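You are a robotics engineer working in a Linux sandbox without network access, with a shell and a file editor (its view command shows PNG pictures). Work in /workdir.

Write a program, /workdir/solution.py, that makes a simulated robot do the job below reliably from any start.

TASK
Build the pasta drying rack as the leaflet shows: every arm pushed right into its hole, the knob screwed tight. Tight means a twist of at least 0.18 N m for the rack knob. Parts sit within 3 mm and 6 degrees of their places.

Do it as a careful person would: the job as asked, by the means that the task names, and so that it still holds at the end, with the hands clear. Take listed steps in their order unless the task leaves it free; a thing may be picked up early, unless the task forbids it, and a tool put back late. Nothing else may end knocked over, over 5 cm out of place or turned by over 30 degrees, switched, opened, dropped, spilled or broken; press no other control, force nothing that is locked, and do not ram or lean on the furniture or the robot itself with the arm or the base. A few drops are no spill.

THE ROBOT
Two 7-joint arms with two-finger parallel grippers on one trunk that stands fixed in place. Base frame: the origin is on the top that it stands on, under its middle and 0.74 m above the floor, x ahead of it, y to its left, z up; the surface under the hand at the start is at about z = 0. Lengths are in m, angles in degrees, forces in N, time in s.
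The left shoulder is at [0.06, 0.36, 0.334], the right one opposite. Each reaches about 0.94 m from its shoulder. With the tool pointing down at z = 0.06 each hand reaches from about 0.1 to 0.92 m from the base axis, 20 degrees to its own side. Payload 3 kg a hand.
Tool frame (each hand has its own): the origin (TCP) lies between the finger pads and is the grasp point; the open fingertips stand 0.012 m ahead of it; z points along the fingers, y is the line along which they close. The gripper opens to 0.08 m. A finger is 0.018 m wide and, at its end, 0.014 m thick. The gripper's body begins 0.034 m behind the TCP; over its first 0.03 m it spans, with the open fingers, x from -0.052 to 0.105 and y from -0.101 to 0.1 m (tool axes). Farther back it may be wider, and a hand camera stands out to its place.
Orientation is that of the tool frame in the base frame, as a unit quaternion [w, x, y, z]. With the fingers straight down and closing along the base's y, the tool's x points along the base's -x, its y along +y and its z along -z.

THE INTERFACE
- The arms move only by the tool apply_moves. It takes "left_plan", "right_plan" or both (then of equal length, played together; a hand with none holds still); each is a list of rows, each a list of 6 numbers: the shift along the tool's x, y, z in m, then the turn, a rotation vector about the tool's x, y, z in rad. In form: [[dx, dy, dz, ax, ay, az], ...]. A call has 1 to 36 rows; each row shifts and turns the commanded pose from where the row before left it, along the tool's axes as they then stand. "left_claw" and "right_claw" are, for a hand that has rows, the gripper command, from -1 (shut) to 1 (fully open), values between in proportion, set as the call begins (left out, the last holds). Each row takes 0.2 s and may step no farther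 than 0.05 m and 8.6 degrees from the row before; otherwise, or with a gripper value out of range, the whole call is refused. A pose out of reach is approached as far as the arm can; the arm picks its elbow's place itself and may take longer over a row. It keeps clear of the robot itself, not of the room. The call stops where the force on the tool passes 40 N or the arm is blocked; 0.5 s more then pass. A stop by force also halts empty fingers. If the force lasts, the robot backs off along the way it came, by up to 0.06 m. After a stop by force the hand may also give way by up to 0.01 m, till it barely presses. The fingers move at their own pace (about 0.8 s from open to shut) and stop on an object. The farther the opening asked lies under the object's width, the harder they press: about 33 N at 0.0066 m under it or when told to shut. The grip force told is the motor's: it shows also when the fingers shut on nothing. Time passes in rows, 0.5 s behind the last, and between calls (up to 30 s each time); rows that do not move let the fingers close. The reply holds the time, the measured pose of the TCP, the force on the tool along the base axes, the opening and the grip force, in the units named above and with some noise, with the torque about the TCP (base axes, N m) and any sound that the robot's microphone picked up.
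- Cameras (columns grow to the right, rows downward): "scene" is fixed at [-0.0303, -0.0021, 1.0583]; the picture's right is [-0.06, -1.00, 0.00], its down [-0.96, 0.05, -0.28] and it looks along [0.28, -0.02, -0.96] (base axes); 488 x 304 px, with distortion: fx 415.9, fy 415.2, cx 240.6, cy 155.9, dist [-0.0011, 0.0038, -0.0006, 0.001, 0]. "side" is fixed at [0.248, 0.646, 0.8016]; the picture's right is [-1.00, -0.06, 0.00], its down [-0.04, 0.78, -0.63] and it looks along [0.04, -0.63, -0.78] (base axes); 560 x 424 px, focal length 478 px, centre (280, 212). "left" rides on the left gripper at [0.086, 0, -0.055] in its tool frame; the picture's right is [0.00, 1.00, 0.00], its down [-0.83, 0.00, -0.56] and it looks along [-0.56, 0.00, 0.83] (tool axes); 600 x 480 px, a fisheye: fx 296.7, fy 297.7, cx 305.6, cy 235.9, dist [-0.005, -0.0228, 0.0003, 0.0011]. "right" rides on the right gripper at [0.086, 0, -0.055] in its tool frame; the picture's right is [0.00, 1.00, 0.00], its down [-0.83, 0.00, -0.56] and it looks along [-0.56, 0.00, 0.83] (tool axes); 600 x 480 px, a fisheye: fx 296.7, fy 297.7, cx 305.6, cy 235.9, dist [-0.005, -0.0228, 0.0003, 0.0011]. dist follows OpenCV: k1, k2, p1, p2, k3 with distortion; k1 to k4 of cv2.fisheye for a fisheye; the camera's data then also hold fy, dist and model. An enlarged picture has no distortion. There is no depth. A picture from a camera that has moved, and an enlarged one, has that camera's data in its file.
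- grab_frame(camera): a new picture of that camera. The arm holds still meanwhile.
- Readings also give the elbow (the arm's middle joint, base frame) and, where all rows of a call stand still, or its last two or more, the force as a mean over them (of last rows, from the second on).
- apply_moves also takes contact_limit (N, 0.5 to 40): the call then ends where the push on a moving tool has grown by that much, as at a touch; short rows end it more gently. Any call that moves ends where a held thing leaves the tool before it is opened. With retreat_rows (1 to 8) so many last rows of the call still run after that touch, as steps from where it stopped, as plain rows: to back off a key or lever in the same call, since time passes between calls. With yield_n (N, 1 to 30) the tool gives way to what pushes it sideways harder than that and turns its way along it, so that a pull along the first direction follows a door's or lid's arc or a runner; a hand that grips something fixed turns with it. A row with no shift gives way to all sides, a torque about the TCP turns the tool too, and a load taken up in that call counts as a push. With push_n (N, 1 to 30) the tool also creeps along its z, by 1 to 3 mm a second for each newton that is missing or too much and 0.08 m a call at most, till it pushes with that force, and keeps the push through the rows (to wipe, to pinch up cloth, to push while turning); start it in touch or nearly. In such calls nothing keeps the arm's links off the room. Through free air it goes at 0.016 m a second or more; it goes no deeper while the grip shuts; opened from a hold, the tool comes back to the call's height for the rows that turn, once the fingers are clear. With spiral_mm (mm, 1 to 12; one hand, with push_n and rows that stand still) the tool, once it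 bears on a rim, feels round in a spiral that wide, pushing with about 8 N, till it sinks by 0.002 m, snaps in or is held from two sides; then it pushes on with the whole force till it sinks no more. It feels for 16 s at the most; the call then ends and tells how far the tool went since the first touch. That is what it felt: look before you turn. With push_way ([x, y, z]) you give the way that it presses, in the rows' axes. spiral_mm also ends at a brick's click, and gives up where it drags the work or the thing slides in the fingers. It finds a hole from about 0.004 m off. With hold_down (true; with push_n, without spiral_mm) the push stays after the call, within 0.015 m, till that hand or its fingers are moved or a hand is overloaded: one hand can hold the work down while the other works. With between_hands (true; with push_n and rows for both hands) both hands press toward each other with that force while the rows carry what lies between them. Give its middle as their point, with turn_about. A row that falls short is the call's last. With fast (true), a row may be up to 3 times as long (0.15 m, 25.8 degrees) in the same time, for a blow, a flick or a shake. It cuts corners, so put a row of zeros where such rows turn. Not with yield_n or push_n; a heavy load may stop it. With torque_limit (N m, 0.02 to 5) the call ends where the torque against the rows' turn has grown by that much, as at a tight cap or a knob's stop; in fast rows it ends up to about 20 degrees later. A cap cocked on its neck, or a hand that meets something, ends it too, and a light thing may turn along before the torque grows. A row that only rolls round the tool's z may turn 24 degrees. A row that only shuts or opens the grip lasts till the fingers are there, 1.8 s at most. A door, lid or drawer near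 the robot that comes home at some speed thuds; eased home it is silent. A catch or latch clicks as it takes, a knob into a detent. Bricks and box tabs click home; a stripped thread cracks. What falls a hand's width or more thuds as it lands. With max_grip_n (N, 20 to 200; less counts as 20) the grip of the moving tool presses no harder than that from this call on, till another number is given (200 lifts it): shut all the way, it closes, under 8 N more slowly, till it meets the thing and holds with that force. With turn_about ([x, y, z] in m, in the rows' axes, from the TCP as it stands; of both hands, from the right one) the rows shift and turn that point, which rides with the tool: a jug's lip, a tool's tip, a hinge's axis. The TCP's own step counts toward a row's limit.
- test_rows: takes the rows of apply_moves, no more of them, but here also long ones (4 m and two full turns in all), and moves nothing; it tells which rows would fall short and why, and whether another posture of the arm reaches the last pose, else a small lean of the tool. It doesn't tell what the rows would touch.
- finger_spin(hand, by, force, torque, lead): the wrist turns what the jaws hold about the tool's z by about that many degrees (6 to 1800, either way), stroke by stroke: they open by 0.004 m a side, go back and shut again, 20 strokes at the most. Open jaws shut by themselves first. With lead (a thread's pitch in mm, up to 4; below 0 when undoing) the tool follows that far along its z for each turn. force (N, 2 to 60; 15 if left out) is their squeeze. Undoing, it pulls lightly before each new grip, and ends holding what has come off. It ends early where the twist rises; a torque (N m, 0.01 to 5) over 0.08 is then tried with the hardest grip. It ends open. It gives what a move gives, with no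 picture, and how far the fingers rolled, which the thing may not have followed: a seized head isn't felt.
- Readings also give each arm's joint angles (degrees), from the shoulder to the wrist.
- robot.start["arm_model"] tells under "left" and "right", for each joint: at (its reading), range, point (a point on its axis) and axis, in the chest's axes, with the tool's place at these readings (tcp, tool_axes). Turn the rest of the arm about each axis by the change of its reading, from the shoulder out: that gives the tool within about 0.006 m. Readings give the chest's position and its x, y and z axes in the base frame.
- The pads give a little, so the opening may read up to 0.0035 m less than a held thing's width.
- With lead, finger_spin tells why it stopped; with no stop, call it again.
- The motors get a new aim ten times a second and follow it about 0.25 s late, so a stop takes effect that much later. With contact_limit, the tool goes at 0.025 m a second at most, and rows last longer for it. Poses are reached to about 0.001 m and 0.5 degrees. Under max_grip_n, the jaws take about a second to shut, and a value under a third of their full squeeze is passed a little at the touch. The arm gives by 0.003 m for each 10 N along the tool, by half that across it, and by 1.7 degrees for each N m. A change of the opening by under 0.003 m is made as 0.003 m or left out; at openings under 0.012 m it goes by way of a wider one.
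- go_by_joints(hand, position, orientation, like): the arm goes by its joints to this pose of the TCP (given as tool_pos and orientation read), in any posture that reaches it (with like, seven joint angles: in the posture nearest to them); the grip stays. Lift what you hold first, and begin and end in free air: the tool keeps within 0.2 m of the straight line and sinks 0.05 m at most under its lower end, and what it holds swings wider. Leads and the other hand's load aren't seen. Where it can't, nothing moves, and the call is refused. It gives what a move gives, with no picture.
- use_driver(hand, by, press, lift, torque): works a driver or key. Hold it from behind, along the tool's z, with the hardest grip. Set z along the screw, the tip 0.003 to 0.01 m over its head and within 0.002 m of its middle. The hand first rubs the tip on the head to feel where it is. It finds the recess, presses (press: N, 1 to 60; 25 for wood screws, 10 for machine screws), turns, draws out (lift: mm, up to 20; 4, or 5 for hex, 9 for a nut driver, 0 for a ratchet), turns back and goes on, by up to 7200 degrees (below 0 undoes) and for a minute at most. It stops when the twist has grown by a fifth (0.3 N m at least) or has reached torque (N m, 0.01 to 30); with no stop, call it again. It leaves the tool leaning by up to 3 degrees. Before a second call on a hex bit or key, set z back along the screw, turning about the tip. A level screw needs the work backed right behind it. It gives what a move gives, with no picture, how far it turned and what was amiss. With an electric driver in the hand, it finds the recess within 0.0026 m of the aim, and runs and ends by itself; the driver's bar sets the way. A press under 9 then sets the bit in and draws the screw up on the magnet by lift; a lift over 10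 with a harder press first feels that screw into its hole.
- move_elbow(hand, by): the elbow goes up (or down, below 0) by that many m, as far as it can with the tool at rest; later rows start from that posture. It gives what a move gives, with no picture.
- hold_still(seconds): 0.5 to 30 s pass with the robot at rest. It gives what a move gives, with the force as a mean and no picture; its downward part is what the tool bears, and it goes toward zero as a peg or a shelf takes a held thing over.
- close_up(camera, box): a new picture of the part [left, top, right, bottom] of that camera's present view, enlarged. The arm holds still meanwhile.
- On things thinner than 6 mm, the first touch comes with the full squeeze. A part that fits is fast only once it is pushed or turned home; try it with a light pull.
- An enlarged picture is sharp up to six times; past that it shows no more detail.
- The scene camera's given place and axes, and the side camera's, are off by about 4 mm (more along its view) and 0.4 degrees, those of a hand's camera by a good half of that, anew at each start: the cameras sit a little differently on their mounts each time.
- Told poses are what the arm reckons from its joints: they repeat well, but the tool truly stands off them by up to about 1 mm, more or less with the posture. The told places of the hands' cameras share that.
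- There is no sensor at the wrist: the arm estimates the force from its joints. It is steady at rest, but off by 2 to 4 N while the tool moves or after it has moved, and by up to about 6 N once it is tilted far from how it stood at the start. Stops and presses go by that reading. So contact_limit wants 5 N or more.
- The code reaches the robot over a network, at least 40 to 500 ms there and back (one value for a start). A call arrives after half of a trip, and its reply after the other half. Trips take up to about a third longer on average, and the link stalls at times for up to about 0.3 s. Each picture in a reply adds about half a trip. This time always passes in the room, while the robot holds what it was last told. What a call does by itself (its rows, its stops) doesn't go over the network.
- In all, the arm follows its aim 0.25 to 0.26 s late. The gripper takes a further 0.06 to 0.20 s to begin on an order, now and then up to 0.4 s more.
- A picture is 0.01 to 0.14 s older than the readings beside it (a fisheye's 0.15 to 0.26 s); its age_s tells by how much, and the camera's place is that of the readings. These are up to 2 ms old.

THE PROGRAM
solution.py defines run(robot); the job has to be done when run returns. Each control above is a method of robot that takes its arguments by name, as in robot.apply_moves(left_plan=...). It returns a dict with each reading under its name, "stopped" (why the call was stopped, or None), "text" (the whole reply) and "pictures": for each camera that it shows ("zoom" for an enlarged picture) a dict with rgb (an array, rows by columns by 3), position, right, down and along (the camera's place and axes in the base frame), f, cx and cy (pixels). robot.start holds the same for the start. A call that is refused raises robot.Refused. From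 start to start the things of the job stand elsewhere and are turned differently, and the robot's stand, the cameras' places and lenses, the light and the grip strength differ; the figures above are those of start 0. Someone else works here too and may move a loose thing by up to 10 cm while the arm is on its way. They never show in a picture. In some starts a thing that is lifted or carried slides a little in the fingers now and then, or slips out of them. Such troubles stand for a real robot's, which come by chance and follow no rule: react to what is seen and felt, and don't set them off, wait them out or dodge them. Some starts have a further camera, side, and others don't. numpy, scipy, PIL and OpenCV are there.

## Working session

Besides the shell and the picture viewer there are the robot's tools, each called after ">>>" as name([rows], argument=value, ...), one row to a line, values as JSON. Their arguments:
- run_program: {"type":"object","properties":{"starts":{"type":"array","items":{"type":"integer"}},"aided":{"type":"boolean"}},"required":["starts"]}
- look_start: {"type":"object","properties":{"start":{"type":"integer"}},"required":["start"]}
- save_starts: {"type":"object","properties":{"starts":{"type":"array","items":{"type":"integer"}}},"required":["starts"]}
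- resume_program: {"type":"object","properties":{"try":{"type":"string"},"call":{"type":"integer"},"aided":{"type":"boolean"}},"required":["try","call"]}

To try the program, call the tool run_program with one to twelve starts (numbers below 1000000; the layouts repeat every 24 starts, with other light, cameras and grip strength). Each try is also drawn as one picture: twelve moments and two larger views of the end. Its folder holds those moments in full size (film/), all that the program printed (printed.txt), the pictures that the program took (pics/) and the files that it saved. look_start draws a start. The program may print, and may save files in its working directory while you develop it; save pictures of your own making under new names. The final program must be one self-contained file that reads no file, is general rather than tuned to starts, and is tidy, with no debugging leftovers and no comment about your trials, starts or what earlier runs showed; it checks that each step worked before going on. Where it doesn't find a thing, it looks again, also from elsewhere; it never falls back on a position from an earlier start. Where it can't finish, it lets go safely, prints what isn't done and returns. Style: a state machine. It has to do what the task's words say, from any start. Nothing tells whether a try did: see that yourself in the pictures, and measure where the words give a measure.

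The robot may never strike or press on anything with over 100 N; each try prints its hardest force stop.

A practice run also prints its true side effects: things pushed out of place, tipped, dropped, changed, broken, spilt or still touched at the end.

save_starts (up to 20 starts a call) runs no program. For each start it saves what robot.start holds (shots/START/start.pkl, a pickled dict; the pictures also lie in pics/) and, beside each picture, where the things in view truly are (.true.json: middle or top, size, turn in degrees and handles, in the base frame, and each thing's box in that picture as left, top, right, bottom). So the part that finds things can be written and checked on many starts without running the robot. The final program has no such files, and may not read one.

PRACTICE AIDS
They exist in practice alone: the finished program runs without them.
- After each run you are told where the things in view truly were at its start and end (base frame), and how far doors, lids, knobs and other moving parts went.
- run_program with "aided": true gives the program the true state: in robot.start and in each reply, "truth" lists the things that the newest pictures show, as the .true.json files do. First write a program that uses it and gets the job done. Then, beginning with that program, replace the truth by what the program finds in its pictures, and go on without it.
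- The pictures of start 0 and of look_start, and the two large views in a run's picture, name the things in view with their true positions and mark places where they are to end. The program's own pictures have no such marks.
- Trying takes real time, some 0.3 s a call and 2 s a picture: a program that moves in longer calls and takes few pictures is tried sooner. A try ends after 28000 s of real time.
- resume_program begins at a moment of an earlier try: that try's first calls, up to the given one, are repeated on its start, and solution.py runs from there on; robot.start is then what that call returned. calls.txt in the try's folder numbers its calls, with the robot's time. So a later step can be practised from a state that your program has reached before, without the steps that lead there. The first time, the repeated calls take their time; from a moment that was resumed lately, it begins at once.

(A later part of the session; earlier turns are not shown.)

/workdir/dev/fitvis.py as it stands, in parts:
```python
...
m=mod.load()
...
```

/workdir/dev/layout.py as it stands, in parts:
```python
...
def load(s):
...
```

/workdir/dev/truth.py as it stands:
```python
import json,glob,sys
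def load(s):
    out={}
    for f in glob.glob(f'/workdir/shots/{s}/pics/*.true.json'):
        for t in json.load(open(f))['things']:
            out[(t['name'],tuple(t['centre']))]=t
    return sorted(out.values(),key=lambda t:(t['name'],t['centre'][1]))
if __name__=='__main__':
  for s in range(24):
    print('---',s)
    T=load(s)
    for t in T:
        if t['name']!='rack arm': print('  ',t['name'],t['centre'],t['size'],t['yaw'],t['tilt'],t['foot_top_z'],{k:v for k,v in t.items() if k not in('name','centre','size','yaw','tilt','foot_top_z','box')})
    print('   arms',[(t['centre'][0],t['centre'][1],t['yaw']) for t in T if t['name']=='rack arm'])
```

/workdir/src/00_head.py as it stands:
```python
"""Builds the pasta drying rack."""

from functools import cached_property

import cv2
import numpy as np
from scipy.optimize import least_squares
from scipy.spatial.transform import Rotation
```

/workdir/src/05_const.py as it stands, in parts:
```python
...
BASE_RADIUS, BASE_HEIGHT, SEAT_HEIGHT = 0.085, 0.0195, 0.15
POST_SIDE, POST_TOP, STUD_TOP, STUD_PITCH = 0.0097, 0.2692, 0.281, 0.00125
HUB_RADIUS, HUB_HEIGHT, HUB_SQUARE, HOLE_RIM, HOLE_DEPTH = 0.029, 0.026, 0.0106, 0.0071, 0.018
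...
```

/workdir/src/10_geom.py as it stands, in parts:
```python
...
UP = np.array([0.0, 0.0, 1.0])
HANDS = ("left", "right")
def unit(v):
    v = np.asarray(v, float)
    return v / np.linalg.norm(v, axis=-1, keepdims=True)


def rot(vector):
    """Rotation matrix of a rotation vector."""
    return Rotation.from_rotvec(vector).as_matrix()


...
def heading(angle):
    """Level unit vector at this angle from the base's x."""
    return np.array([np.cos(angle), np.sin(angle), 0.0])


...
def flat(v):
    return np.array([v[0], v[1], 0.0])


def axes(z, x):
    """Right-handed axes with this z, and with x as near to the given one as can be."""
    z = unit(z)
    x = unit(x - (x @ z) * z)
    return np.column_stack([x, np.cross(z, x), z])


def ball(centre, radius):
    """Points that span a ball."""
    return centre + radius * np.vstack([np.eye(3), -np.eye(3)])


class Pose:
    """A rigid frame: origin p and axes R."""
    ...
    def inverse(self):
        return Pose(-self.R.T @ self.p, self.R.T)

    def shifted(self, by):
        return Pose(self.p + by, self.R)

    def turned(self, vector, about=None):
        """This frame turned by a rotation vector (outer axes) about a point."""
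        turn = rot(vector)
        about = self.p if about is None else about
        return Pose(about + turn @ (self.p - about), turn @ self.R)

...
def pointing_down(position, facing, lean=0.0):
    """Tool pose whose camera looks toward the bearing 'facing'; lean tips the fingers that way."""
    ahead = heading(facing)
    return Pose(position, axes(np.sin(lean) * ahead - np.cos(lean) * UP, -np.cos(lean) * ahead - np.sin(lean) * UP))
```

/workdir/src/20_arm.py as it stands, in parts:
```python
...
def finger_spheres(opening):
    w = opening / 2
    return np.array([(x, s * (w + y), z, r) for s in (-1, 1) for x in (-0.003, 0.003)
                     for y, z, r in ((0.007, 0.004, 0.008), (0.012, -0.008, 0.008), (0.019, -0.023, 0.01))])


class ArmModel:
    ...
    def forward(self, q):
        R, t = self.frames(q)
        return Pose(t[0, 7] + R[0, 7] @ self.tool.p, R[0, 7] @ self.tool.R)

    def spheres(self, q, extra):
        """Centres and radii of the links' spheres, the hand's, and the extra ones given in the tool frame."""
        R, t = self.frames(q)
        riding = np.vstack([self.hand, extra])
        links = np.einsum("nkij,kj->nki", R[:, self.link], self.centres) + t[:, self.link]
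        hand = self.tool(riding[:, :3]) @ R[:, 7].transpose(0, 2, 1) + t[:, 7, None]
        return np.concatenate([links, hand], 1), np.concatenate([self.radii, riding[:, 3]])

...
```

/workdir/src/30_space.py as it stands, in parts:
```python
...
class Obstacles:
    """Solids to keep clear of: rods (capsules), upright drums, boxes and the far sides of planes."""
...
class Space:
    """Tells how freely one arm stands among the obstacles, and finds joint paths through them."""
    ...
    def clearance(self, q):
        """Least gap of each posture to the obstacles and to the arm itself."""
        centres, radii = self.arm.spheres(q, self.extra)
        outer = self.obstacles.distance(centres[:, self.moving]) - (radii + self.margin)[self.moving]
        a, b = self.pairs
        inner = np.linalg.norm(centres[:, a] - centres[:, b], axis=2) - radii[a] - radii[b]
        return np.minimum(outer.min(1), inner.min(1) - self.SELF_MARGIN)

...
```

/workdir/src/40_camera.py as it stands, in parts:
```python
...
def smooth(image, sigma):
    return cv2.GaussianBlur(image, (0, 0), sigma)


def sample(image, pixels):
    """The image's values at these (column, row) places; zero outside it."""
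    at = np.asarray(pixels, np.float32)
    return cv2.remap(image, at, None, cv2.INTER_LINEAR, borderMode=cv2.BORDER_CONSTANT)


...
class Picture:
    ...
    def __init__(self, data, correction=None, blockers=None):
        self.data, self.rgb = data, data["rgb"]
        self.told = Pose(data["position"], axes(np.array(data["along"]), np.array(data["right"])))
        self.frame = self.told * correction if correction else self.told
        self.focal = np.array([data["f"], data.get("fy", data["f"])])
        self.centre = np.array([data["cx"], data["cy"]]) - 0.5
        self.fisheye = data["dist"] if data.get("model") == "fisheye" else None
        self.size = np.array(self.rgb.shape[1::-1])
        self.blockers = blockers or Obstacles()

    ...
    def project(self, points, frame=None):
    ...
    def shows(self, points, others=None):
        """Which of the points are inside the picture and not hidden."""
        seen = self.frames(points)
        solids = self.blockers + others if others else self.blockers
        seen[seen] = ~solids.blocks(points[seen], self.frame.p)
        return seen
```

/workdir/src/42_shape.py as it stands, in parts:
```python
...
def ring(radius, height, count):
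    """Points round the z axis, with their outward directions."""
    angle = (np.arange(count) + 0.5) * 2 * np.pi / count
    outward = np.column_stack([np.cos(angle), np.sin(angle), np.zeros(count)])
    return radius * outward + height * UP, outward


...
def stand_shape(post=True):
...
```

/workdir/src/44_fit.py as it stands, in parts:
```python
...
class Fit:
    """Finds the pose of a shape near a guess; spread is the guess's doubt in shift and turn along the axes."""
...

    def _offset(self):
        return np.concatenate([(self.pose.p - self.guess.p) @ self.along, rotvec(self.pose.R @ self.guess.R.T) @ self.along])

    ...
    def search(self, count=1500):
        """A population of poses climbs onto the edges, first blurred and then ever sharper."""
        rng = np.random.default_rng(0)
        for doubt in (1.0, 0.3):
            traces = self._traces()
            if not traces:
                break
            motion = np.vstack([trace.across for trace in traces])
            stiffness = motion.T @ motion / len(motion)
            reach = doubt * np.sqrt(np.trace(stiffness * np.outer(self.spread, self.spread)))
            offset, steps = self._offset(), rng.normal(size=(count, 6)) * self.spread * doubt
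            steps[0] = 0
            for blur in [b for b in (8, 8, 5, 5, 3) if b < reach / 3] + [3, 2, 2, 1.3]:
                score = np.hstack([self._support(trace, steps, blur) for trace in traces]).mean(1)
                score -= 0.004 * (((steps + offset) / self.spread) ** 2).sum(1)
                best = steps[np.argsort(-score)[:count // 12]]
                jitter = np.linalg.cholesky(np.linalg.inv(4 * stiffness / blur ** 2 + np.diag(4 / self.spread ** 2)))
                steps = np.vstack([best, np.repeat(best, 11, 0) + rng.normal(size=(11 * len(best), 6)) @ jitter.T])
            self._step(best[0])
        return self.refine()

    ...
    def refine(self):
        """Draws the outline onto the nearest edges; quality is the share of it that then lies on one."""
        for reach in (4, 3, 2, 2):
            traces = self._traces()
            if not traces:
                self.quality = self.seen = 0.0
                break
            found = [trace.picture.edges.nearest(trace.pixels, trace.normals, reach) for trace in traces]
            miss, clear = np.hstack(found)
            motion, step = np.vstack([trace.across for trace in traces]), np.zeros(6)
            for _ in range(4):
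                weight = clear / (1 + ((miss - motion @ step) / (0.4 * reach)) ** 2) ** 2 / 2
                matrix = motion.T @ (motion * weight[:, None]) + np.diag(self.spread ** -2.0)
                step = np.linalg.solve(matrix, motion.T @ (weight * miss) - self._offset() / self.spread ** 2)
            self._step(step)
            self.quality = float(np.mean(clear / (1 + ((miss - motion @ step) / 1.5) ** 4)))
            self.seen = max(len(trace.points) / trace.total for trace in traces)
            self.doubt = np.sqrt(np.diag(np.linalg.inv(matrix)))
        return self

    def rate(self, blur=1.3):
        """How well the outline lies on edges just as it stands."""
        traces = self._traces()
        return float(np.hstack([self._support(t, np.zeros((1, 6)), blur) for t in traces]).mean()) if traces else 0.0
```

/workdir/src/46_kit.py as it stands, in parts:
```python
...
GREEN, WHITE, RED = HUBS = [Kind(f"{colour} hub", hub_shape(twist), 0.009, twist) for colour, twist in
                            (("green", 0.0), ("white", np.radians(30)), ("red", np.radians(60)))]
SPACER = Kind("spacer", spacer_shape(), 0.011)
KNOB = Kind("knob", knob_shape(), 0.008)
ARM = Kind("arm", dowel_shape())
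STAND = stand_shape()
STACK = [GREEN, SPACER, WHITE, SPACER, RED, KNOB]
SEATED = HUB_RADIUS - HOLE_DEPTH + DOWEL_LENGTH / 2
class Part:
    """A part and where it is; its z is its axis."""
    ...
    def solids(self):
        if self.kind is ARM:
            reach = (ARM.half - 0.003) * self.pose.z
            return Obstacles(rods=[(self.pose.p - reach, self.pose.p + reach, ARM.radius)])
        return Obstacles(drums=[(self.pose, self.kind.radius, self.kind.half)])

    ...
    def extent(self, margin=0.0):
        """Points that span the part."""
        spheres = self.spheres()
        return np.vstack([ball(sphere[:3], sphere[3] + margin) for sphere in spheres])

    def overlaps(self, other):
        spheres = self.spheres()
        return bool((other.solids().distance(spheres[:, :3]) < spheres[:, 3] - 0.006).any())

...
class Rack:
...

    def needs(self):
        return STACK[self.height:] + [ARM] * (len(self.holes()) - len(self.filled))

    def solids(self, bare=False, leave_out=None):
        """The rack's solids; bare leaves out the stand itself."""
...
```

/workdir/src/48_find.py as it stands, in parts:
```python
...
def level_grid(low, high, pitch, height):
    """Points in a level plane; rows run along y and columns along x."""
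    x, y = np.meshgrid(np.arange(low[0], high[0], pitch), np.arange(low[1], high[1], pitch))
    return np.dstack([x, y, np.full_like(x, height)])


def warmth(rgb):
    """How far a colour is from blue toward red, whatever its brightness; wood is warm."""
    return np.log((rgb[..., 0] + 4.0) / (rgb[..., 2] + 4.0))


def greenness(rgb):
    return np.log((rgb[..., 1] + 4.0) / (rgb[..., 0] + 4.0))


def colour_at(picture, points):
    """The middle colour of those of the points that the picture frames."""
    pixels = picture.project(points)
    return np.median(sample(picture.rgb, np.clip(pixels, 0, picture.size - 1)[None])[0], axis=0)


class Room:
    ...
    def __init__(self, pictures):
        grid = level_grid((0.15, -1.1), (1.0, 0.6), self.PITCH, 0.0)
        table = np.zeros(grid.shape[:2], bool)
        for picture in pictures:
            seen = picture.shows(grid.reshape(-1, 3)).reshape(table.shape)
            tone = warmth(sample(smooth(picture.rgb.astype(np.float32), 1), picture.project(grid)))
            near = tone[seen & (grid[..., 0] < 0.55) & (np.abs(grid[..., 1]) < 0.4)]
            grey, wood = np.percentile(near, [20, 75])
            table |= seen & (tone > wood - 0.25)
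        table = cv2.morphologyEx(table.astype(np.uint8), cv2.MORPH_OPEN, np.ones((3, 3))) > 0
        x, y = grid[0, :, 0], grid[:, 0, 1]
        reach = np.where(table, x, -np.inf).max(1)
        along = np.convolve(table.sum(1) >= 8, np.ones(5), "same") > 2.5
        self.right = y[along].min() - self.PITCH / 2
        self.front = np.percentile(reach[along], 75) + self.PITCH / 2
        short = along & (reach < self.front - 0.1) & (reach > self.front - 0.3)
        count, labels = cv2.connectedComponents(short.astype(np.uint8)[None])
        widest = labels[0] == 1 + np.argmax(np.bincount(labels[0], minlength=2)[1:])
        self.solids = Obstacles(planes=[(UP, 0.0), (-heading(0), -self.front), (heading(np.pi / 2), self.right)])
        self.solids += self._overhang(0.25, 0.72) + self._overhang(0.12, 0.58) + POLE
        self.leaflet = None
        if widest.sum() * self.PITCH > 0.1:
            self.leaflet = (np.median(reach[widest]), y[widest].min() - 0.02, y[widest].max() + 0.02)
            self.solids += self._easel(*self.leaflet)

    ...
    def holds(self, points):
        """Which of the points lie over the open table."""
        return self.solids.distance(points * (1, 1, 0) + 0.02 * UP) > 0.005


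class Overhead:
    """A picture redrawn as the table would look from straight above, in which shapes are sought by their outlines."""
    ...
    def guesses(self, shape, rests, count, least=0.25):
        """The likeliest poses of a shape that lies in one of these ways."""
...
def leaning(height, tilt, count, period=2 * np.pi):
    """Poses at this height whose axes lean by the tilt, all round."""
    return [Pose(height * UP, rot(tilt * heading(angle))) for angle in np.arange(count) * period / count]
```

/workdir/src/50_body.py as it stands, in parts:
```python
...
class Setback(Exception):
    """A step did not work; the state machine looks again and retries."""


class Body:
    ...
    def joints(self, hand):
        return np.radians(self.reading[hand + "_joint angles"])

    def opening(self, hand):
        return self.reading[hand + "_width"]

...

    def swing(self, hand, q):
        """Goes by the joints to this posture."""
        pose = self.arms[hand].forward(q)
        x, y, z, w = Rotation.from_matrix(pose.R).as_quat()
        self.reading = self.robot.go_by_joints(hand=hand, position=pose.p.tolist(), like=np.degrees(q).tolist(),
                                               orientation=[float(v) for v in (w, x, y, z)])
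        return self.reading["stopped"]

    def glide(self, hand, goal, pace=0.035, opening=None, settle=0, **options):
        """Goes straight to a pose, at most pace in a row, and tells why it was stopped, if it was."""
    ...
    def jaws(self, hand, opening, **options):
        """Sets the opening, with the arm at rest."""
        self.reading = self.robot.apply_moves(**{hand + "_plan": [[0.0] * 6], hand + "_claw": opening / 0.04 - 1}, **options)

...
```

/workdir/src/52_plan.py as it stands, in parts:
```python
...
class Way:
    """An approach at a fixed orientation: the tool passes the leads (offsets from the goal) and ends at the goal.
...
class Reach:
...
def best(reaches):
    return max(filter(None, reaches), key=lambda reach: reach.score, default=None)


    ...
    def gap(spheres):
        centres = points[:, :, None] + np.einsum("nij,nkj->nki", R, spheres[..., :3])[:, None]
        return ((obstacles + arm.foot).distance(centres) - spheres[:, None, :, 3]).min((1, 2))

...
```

```bash
cd /workdir && cat > /tmp/t12.py <<'E'
from layout import *
b,room,rack,parts=load(0); a=b.arms['right']
room.solids.planes[2]=(m.heading(np.pi/2),-0.575)
sp=m.Space(a,room.solids,m.finger_spheres(0.08))
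for q in ([0,-65,0,125,0,95,0],[0,-70,0,130,0,100,90],[0,-70,0,130,0,100,-90],[-20,-70,0,130,0,100,-90],[-40,-70,0,130,0,100,-90],[0,-80,0,140,0,100,-90],[0,-60,0,140,0,70,-90],[0,-70,0,120,0,110,-90],[0,-70,0,120,0,70,-90]):
    q=np.radians(q); c,r=a.spheres(q,np.zeros((0,4))); print(np.degrees(q),sp.clearance(q), a.forward(q).p, a.forward(q).z, 'xmax',(c[0,:,0]+r).max().round(2),'xmin',(c[0,:,0]-r).min().round(2),'zmax',(c[0,:,2]+r).max().round(2))
E
./py /tmp/t12.py; cat runs/010_start19/calls.txt | cut -c1-200 | tail -12; cat runs/012_start19/printed.txt | cut -c1-220 | tail -30
```

```text
[  0. -65.   0. 125.   0.  95.   0.] [0.0889] [ 0.2672 -0.3599  0.6554] [ 0.4224  0.0002 -0.9064] xmax 0.3 xmin -0.26 zmax 0.94
[  0. -70.   0. 130.   0. 100.  90.] [0.0889] [ 0.2362 -0.3599  0.6186] [ 0.3418  0.0002 -0.9398] xmax 0.32 xmin -0.27 zmax 0.91
[  0. -70.   0. 130.   0. 100. -90.] [0.0889] [ 0.2363 -0.3598  0.6187] [ 0.3418  0.0002 -0.9398] xmax 0.32 xmin -0.27 zmax 0.91
[-20. -70.   0. 130.   0. 100. -90.] [0.0559] [ 0.2257 -0.42    0.6187] [ 0.3213 -0.1167 -0.9398] xmax 0.3 xmin -0.27 zmax 0.91
[-40. -70.   0. 130.   0. 100. -90.] [0.0251] [ 0.1952 -0.473   0.6187] [ 0.262  -0.2196 -0.9398] xmax 0.26 xmin -0.24 zmax 0.91
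[  0. -80.   0. 140.   0. 100. -90.] [0.0889] [ 0.2082 -0.3598  0.5692] [ 0.3418  0.0002 -0.9398] xmax 0.29 xmin -0.3 zmax 0.86
[  0. -60.   0. 140.   0.  70. -90.] [0.0266] [ 0.3714 -0.3597  0.5762] [ 0.4998  0.0003 -0.8661] xmax 0.44 xmin -0.24 zmax 0.85
[  0. -70.   0. 120.   0. 110. -90.] [0.0889] [ 0.1861 -0.3598  0.6653] [ 0.3418  0.0002 -0.9398] xmax 0.27 xmin -0.28 zmax 0.95
[  0. -70.   0. 120.   0.  70. -90.] [0.0889] [ 0.256  -0.3598  0.8024] [ 0.8659  0.0004 -0.5002] xmax 0.27 xmin -0.28 zmax 0.98
55 73.0 s apply_moves
56 74.3 s hold_still
57 75.7 s apply_moves
58 76.9 s apply_moves
59 78.2 s hold_still
60 78.5 s grab_frame
61 80.2 s apply_moves
62 83.4 s apply_moves
63 84.7 s hold_still
64 85.0 s grab_frame
65 85.4 s close_up
66 85.8 s grab_frame
118.1 L [0.2871, 0.165, 0.2168] [1.5, -2.1, 0.1] R [0.2921, -0.1965, 0.2169] [1.6, -0.1, 0.4] gap 0.3615 []
119.5 L [0.2877, 0.1653, 0.1696] [1.3, 0.6, 2.5] R [0.2928, -0.1971, 0.1691] [3.1, -1.5, 0.9] gap 0.3624 []
120.5 L [0.2879, 0.1633, 0.1686] [0.8, 0.4, -0.3] R [0.2924, -0.1951, 0.1689] [2.1, -1.6, -0.1] gap 0.3584 []
121.5 L [0.2878, 0.1614, 0.1686] [1.4, 0.7, -0.1] R [0.2934, -0.1932, 0.1687] [1.7, -1.6, -0.4] gap 0.3546 []
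122.5 L [0.288, 0.1594, 0.1684] [1.7, 0.4, 1.2] R [0.2932, -0.1911, 0.1686] [2.4, -0.8, 0.6] gap 0.3505 []
123.5 L [0.2872, 0.1573, 0.1685] [0.4, 0.8, 1.1] R [0.2926, -0.1892, 0.1686] [2.2, -1.6, 0.9] gap 0.3465 []
124.5 L [0.2874, 0.1553, 0.1686] [1.0, 1.0, 0.8] R [0.2927, -0.1871, 0.1686] [2.2, -1.3, -0.1] gap 0.3424 []
125.5 L [0.2873, 0.1544, 0.1692] [0.3, 5.5, 1.2] R [0.2922, -0.1862, 0.1684] [2.3, -5.8, 0.7] gap 0.3406 []
126.5 L [0.2869, 0.1541, 0.1684] [0.3, 12.0, 2.0] R [0.2924, -0.1861, 0.1687] [2.1, -12.1, 0.5] gap 0.3402 []
[('pasta rack stand', [0.29, -0.016, 0.141], -179.0, 0), ('green rack hub', [0.29, -0.016, 0.163], 1.0, 0), ('rack arm', [0.291, -0.103, 0.16], 91.0, 2)]
128.0 L [0.2865, 0.1539, 0.1682] [-0.5, 19.0, 2.5] R [0.2922, -0.186, 0.1679] [1.6, -18.4, 2.2] gap 0.3399 []
[('pasta rack stand', [0.29, -0.016, 0.141], -179.0, 0), ('green rack hub', [0.29, -0.016, 0.163], 1.0, 0), ('rack arm', [0.29, -0.103, 0.16], 91.0, 3)]
129.4 L [0.2865, 0.1535, 0.1672] [0.2, 26.7, 4.0] R [0.2916, -0.1859, 0.1674] [1.9, -24.9, 2.6] gap 0.3394 []
[('pasta rack stand', [0.29, -0.016, 0.141], -179.0, 0), ('green rack hub', [0.289, -0.016, 0.163], 0.0, 0), ('rack arm', [0.29, -0.103, 0.16], 91.0, 3)]
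130.8 L [0.2861, 0.1533, 0.167] [0.0, 33.3, 3.5] R [0.2914, -0.1858, 0.1674] [1.8, -32.5, 2.6] gap 0.3391 []
[('pasta rack stand', [0.29, -0.016, 0.141], -179.0, 0), ('green rack hub', [0.289, -0.016, 0.163], 0.0, 0), ('rack arm', [0.29, -0.102, 0.16], 91.0, 3)]
132.6 L [0.2878, 0.1654, 0.169] [2.0, -1.8, -0.4] R [0.2931, -0.1975, 0.1689] [1.3, 0.7, 0.3] gap 0.3629 []
[('pasta rack stand', [0.29, -0.016, 0.141], -179.0, 0), ('green rack hub', [0.29, -0.016, 0.163], 1.0, 0), ('rack arm', [0.291, -0.103, 0.16], 91.0, 2)]
134.4 L [0.2875, 0.1652, 0.2168] [1.2, -1.2, 0.0] R [0.2925, -0.1973, 0.2173] [1.0, -0.9, 0.3] gap 0.3625 []
136.0 L [0.2886, 0.0646, 0.2165] [-0.5, 0.0, 1.7] R [0.2911, -0.0972, 0.2166] [1.4, -0.6, 0.8] gap 0.1618 []
137.4 L [0.2888, 0.0653, 0.171] [1.1, -0.9, 1.9] R [0.2906, -0.0972, 0.171] [0.7, 0.0, 0.9] gap 0.1625 []
138.9 L [0.2886, 0.0654, 0.171] [0.9, -1.0, 1.9] R [0.2906, -0.0973, 0.171] [1.0, -0.1, 0.8] gap 0.1627 []
[('pasta rack stand', [0.29, -0.016, 0.141], -179.0, 0), ('green rack hub', [0.289, -0.016, 0.163], 0.0, 0), ('rack arm', [0.29, -0.103, 0.16], 91.0, 2)]
140.3 L [0.2886, 0.0672, 0.1712] [0.1, -1.0, 1.7] R [0.2906, -0.0995, 0.171] [1.0, -0.2, 0.1] gap 0.1667 []
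141.3 L [0.2884, 0.0692, 0.1713] [1.4, -2.0, 0.2] R [0.2909, -0.1008, 0.1709] [1.5, -0.1, 1.0] gap 0.17 []
142.3 L [0.2892, 0.0714, 0.171] [0.7, -1.4, 0.7] R [0.291, -0.103, 0.171] [1.1, 1.3, 1.0] gap 0.1744 []
143.3 L [0.2891, 0.0734, 0.1709] [0.9, -2.2, 0.8] R [0.2912, -0.1049, 0.1707] [1.2, 0.5, 0.1] gap 0.1783 []
144.3 L [0.2888, 0.0752, 0.1708] [1.3, -2.4, 0.1] R [0.2915, -0.1071, 0.1705] [2.7, 1.4, 0.1] gap 0.1823 []
[('pasta rack stand', [0.29, -0.016, 0.141], -179.0, 0), ('green rack hub', [0.29, -0.016, 0.163], 0.0, 0), ('rack arm', [0.291, -0.112, 0.16], 91.0, 2)]
```

```bash
cd /workdir && python3 - <<'E'
def sub(f,a,b):
    s=open(f).read(); assert a in s,(f,a); open(f,'w').write(s.replace(a,b))
sub('src/00_head.py','from functools import cached_property','from enum import Enum, auto\nfrom functools import cached_property')
sub('src/40_camera.py','''        self.data, self.rgb = data, data["rgb"]
''','''        self.rgb = data["rgb"]
''')
sub('src/44_fit.py','''            self.doubt = np.sqrt(np.diag(np.linalg.inv(matrix)))
''','''            self.covariance = np.linalg.inv(matrix)
''')
sub('src/44_fit.py','def _offset(self)','def offset(self)')
s=open('src/44_fit.py').read().replace('self._offset()','self.offset()')
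s+='''

def best_spin(pictures, shape, pose, others=None):
    """The pose of a shape with four like sides, turned about its axis till it suits the pictures best."""
    spins = [pose.turned(angle * pose.z) for angle in np.radians(np.arange(-45, 45, 2.5))]
    return max(spins, key=lambda spin: Fit(pictures, shape, spin, np.zeros(6), others=others).rate(2))


def mount_error(fits):
    """The error of a hand camera's mount, from free fits of the stand, which truly stands upright on the table."""
    rows = [np.eye(6, 8) / np.array([0.0015, 0.0015, 0.005, 0.004, 0.004, 0.004])[:, None]]
    misses = [np.zeros(6)]
    for fit in fits:
        camera = fit.pictures[0].frame
        lever = np.cross(camera.R.T, fit.pose.p - camera.p).T
        effect = np.block([[camera.R, lever], [np.zeros((3, 3)), camera.R]])[:5]
        arm_error = effect @ np.diag([0.0003 ** 2] * 3 + [0.0008 ** 2] * 3) @ effect.T
        weight = np.linalg.inv(np.linalg.cholesky(fit.covariance[:5, :5] + arm_error))
        rows.append(weight @ np.hstack([effect, -np.eye(5, 2)]))
        misses.append(-weight @ np.concatenate([fit.pose.p - flat(fits[0].pose.p), np.cross(UP, fit.pose.z)[:2]]))
    error = np.linalg.lstsq(np.vstack(rows), np.concatenate(misses), rcond=None)[0]
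    return Pose(error[:3], rot(error[3:6]))
'''
open('src/44_fit.py','w').write(s)
sub('src/46_kit.py','STAND = stand_shape()\n','STAND, ROUND_STAND = stand_shape(), stand_shape(post=False)\n')
sub('src/46_kit.py','''    def needs(self):''','''    def extent(self):
        """Points that span the stand."""
        return self.pose(np.vstack([ring(BASE_RADIUS + 0.012, BASE_HEIGHT / 2, 12)[0], ball(STUD_TOP * UP, 0.012)]))

    def needs(self):''')
sub('src/48_find.py','''            grey, wood = np.percentile(near, [20, 75])
            table |= seen & (tone > wood - 0.25)''','''            table |= seen & (tone > np.percentile(near, 75) - 0.25)''')
sub('src/48_find.py','''        self.right = y[along].min() - self.PITCH / 2
''','''        self.right, self.left = y[along].min() - self.PITCH / 2, y[along].max()
''')
s=open('src/48_find.py').read()
s+='''

# How the parts usually lie: kind, resting poses, doubt along the part's own axes, and guesses to try in a picture.
USUAL_RESTS = [
    (WHITE, leaning(0.017, 0, 1), (0.004, 0.004, 0.005, 0.12, 0.12, 0), 4),
    (SPACER, leaning(0.015, 0, 1) + leaning(0.017, 0.45, 8), (0.004, 0.004, 0.005, 0.15, 0.15, 0), 4),
    (KNOB, leaning(0.021, 0, 1), (0.004, 0.004, 0.005, 0.05, 0.05, 0), 3),
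    (ARM, [Pose(0.02 * UP, axes(heading(angle), UP)) for angle in np.arange(45) * np.pi / 45],
     (0.007, 0.005, 0.007, 0.03, 0.02, 0), 12),
]


def hub_kind(picture, pose, neutral):
    """Tells a hub by the colour of its top, against the greenness of something white."""
    shade = greenness(colour_at(picture, pose(ring(0.018, HUB_HEIGHT / 2, 24)[0]))) - neutral
    return GREEN if shade > 0.17 else RED if shade < -0.3 else WHITE


def find_parts(picture, room, rests, neutral):
    """The parts that lie wholly in the picture; the same one may be found more than once."""
    overhead, parts = Overhead(picture, room), []
    for kind, poses, spread, count in rests:
        for score, guess in overhead.guesses(kind.rough, poses, count):
            fit = Fit([picture], kind.rough, guess, spread, guess.R).search(480)
            if fit.quality > 0.58 and fit.seen > 0.92:
                found = hub_kind(picture, fit.pose, neutral) if kind in HUBS else kind
                parts.append(Part(found, fit.pose, fit.quality + score / 2))
    return parts
'''
open('src/48_find.py','w').write(s)
E
cat > src/54_bench.py <<'E'
# ---------------------------------------------------------------- what is on the table


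class Bench:
    """What is known of the table: the room, the rack, the loose parts, and where the ground is bare."""

    PITCH = 0.004

    def __init__(self, room):
        self.room, self.rack, self.parts = room, None, []
        self.grid = level_grid((0.08, room.right), (room.front, room.left), self.PITCH, 0.004)
        self.bare = np.zeros(self.grid.shape[:2], bool)

    def solids(self, rack=None, leave_out=None):
        """Everything in the way, but for one loose part or one place on the rack."""
        rack = rack or self.rack
        unknown = Obstacles(boxes=[(Pose((0.4, 0, 0)), np.array([0.23, 0.6, STUD_TOP]))])
        solids = self.room.solids + (rack.solids(leave_out=leave_out) if rack else unknown)
        return sum((part.solids() for part in self.parts if part is not leave_out), solids)

    def loose(self, kind):
        """The loose parts of a kind, the nearest to the rack first."""
        parts = [part for part in self.parts if part.kind is kind]
        return sorted(parts, key=lambda part: np.linalg.norm(part.pose.p - self.rack.pose.p))

    def missing(self, kinds):
        return [kind for kind in dict.fromkeys(kinds) if len(self.loose(kind)) < kinds.count(kind)]

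    def note(self, part):
        """Takes a found part in, unless a better one is known at its place."""
        rivals = [other for other in self.parts if part.overlaps(other)]
        if all(other.quality < part.quality for other in rivals):
            self.parts = [other for other in self.parts if other not in rivals] + [part]

    def note_ground(self, picture):
        """Marks where the picture shows an even colour, and so neither a thing nor the edge of a mat."""
        seen = picture.shows(self.grid.reshape(-1, 3)).reshape(self.bare.shape)
        tone = warmth(sample(smooth(picture.rgb.astype(np.float32), 2), picture.project(self.grid)))
        even = cv2.morphologyEx(tone, cv2.MORPH_GRADIENT, np.ones((3, 3))) < 0.2
        self.bare[seen] = even[seen]

    def free_spots(self, radius, vacated=None):
        """Places with bare ground this far round them; the ground under a thing that will be moved counts as bare."""
        free = self.bare & self.room.holds(self.grid)
        for part in self.parts:
            free &= part.solids().distance(self.grid * (1, 1, 0) + part.pose.p[2] * UP) > 0.005
        if vacated is not None:
            free |= vacated.distance(self.grid) < 0.012
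        room = cv2.distanceTransform(np.pad(free, 1).astype(np.uint8), cv2.DIST_L2, 5)[1:-1, 1:-1] * self.PITCH
        return self.grid[::4, ::4][room[::4, ::4] > radius] * (1, 1, 0)

    def lookouts(self):
        """Places over which to look, so that all the table is seen."""
        spots = level_grid((0.1, self.room.right + 0.15), (self.room.front - 0.1, self.room.left), 0.19, 0.02)
        return list(spots.reshape(-1, 3))
E
cat >> src/52_plan.py <<'E'


def overlooks(spot, rng):
    """Ways to hold the camera well above a spot, looking down at it."""
    ways = []
    for facing in np.arange(8) * np.pi / 4:
        for back in (-0.12, 0.0, 0.12):
            goal = pointing_down(spot + 0.37 * UP + (0.05 - back) * heading(facing), facing, back * 2.3 - 0.5)
            ways.append(Way(goal, [], finger_spheres(0.08), 2 * abs(back) + rng.uniform(0, 0.3)))
    return ways
E
cat > src/60_worker.py <<'E'
# ---------------------------------------------------------------- moving and measuring

PARKED = np.radians([-10, -65, 0, 122, 0, 105, -45])
HEADROOM = Obstacles(planes=[(UP, 0.05)])


class Worker:
    """Moves one hand at a time among the things on the bench, and measures them with that hand's camera."""

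    def __init__(self, body, bench):
        self.body, self.bench = body, bench
        self.rng = np.random.default_rng(0)
        self.hand = HANDS[0]
        self.held = None  # the part in that hand, with its pose in the tool frame

    @property
    def tool(self):
        return self.body.pose(self.hand)

    def other_arm(self, hand, parked):
        other = HANDS[1 - HANDS.index(hand)]
        centres, radii = self.body.arms[other].spheres(PARKED if parked else self.body.joints(other), finger_spheres(0.08))
        near = slice(None) if not parked else radii > 0.03
        return Obstacles(rods=[(c, c, r + Space.SELF_MARGIN / 2) for c, r in zip(centres[0, near], radii[near])])

    def plan(self, hand, ways, solids):
        posture = self.body.joints(hand) if hand == self.hand else PARKED
        return plan(hand, self.body.arms[hand], solids + self.other_arm(hand, True), ways, self.rng, posture)

    def plan_either(self, ways, solids):
        return best(self.plan(hand, ways, solids) for hand in ([self.hand] if self.held else HANDS))

    def travel(self, reach, opening=None):
        """Takes the hand to the beginning of its way, with the other arm parked."""
        if reach is None:
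            raise Setback("out of reach")
        self.park(HANDS[1 - HANDS.index(reach.hand)])
        self.hand = reach.hand
        beginning = (reach.way.poses() + [reach.way.goal])[0]
        self._route(self.hand, reach.posture, beginning)
        self.move(beginning, settle=2, opening=opening)

    def park(self, hand):
        if np.abs(self.body.joints(hand) - PARKED).max() > 0.2:
            self._route(hand, PARKED, self.body.arms[hand].forward(PARKED))

    def _route(self, hand, goal, pose):
        arm, here = self.body.arms[hand], self.body.joints(hand)
        riding = finger_spheres(self.body.opening(hand))
        if self.held and hand == self.hand:
            riding = np.vstack([riding, self.held.spheres()])
        space = Space(arm, self.bench.solids() + HEADROOM + self.other_arm(hand, False), riding)
        route = space.route(here, goal, self.rng) or space.route(here, goal, self.rng, 0.008)
        if route is None:
            raise Setback("no free path")
        for corner in route:
            count = int(np.abs((corner - here) / [1, 1, 1, 1, 1.5, 1.5, 2.6]).max()) + 1
            for q in np.linspace(here, corner, count + 1)[1:]:
                self.check(self.body.swing(hand, q, pose if np.allclose(q, goal) else arm.forward(q)))
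            here = corner

    def check(self, stopped=None):
        """Raises if the held part is gone or the move was stopped."""
        if self.held and not self.grips(self.held.kind):
            name, self.held = self.held.kind.name, None
            raise Setback(f"the {name} slipped out", self.tool.p)
        if stopped:
            raise Setback(stopped)

    def grips(self, kind):
        return -0.0055 < self.body.opening(self.hand) - 2 * kind.radius < 0.003

    def move(self, pose, **options):
        """Goes straight through free air."""
        self.check(self.body.glide(self.hand, pose, **options))
        distance, angle = self.tool.gap(pose)
        if distance > 0.004 or angle > 0.04:
            raise Setback("the arm fell short")

    def aim(self, pose):
        """Goes to a pose as exactly as the arm can."""
        for _ in range(3):
            self.move(pose, settle=2)
            if self.tool.gap(pose)[0] < 0.0003:
                break

    def feel(self, pose, limit=7):
        """Goes slowly toward a pose till it touches something, and tells how much of the way is left."""
        way = unit(pose.p - self.tool.p)
        self.body.glide(self.hand, pose, pace=0.005, contact_limit=limit)
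        self.check()
        return float((pose.p - self.tool.p) @ way)

    def shut(self, kind, grip):
        self.body.jaws(self.hand, 0.0)
        if not self.grips(kind):
            self.body.jaws(self.hand, kind.opening)
            raise Setback(f"the fingers missed the {kind.name}", self.tool.p)
        self.held = Part(kind, grip)

    def release(self):
        self.body.jaws(self.hand, self.held.kind.opening)
        self.held = None

    def look(self, points=None):
        return self.body.look(self.hand, points)

    def hiding(self, leave_out=None, bare=False):
        """The rack and the held part, as they may block the view."""
        solids = self.bench.rack.solids(bare, leave_out)
        return solids + Part(self.held.kind, self.tool * self.held.pose).solids() if self.held else solids

    def measure(self, part, spread, others=None, picture=None, shape=None):
        """Fits a part that is about where it is thought to be; the spread is along its own axes."""
        picture = picture or self.look(part.extent(0.004 + 2 * max(spread[:3])))
        return Fit([picture], shape or part.kind.shape, part.pose, spread, part.pose.R, others).search()

    def measure_grip(self):
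        """Sees how the held part sits in the fingers, which leave it free only to slide and to swivel between them."""
        kind, tool = self.held.kind, self.tool
        part = Part(kind, tool * self.held.pose)
        picture = self.look(part.extent(0.008))
        for scale in (1, 4):
            spread = np.array([0.002 * scale, 0.0006, 0.002 * scale, 0.01, 0.05 * scale, 0.01])
            fit = Fit([picture], kind.rough, part.pose, spread, tool.R).search()
            if fit.quality > 0.5:
                break
        else:
            raise Setback(f"the {kind.name} can't be made out in the fingers")
        if kind in HUBS:
            spun = best_spin([picture], kind.shape, fit.pose)
            fit = Fit([picture], kind.shape, spun, (0.0005, 0.0005, 0.0005, 0.01, 0.01, 0.04), spun.R).refine()
        self.held.pose = tool.inverse() * fit.pose
        return self.held.pose

    def stand_pictures(self):
        rack = self.bench.rack
        return [self.look(rack.extent()), self.look(ball(rack.pose((POST_TOP - 0.008) * UP), 0.028))]

    def measure_stand(self):
        """Sees where the stand is, to a fraction of a millimetre."""
        rack, pictures = self.bench.rack, self.stand_pictures()
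        fit = Fit(pictures, STAND, rack.pose, (0.003, 0.003, 0.0005, 0.001, 0.001, 0.005), others=self.hiding(bare=True)).search()
        if fit.quality < 0.5:
            raise StandLost("the stand is not where it was")
        rack.pose = Pose(fit.pose.p, axes(UP, fit.pose.x)).shifted(POST_TOP * flat(fit.pose.z))
        return rack.pose
E
python3 - <<'E'
def sub(f,a,b):
    s=open(f).read(); assert a in s,(f,a); open(f,'w').write(s.replace(a,b))
sub('/workdir/src/50_body.py','''    """A step did not work; the state machine looks again and retries."""
''','''    """A step did not work; the state machine looks again, near the clue if there is one, and retries."""

    def __init__(self, why, clue=None):
        super().__init__(why)
        self.clue = clue


class StandLost(Setback):
    """The stand has to be found anew."""
''')
sub('/workdir/src/50_body.py','''    def swing(self, hand, q):
        """Goes by the joints to this posture."""
        pose = self.arms[hand].forward(q)
''','''    def swing(self, hand, q, pose):
        """Goes by the joints to a pose, in the posture nearest to q."""
''')
E
```

```text
(no output)
```

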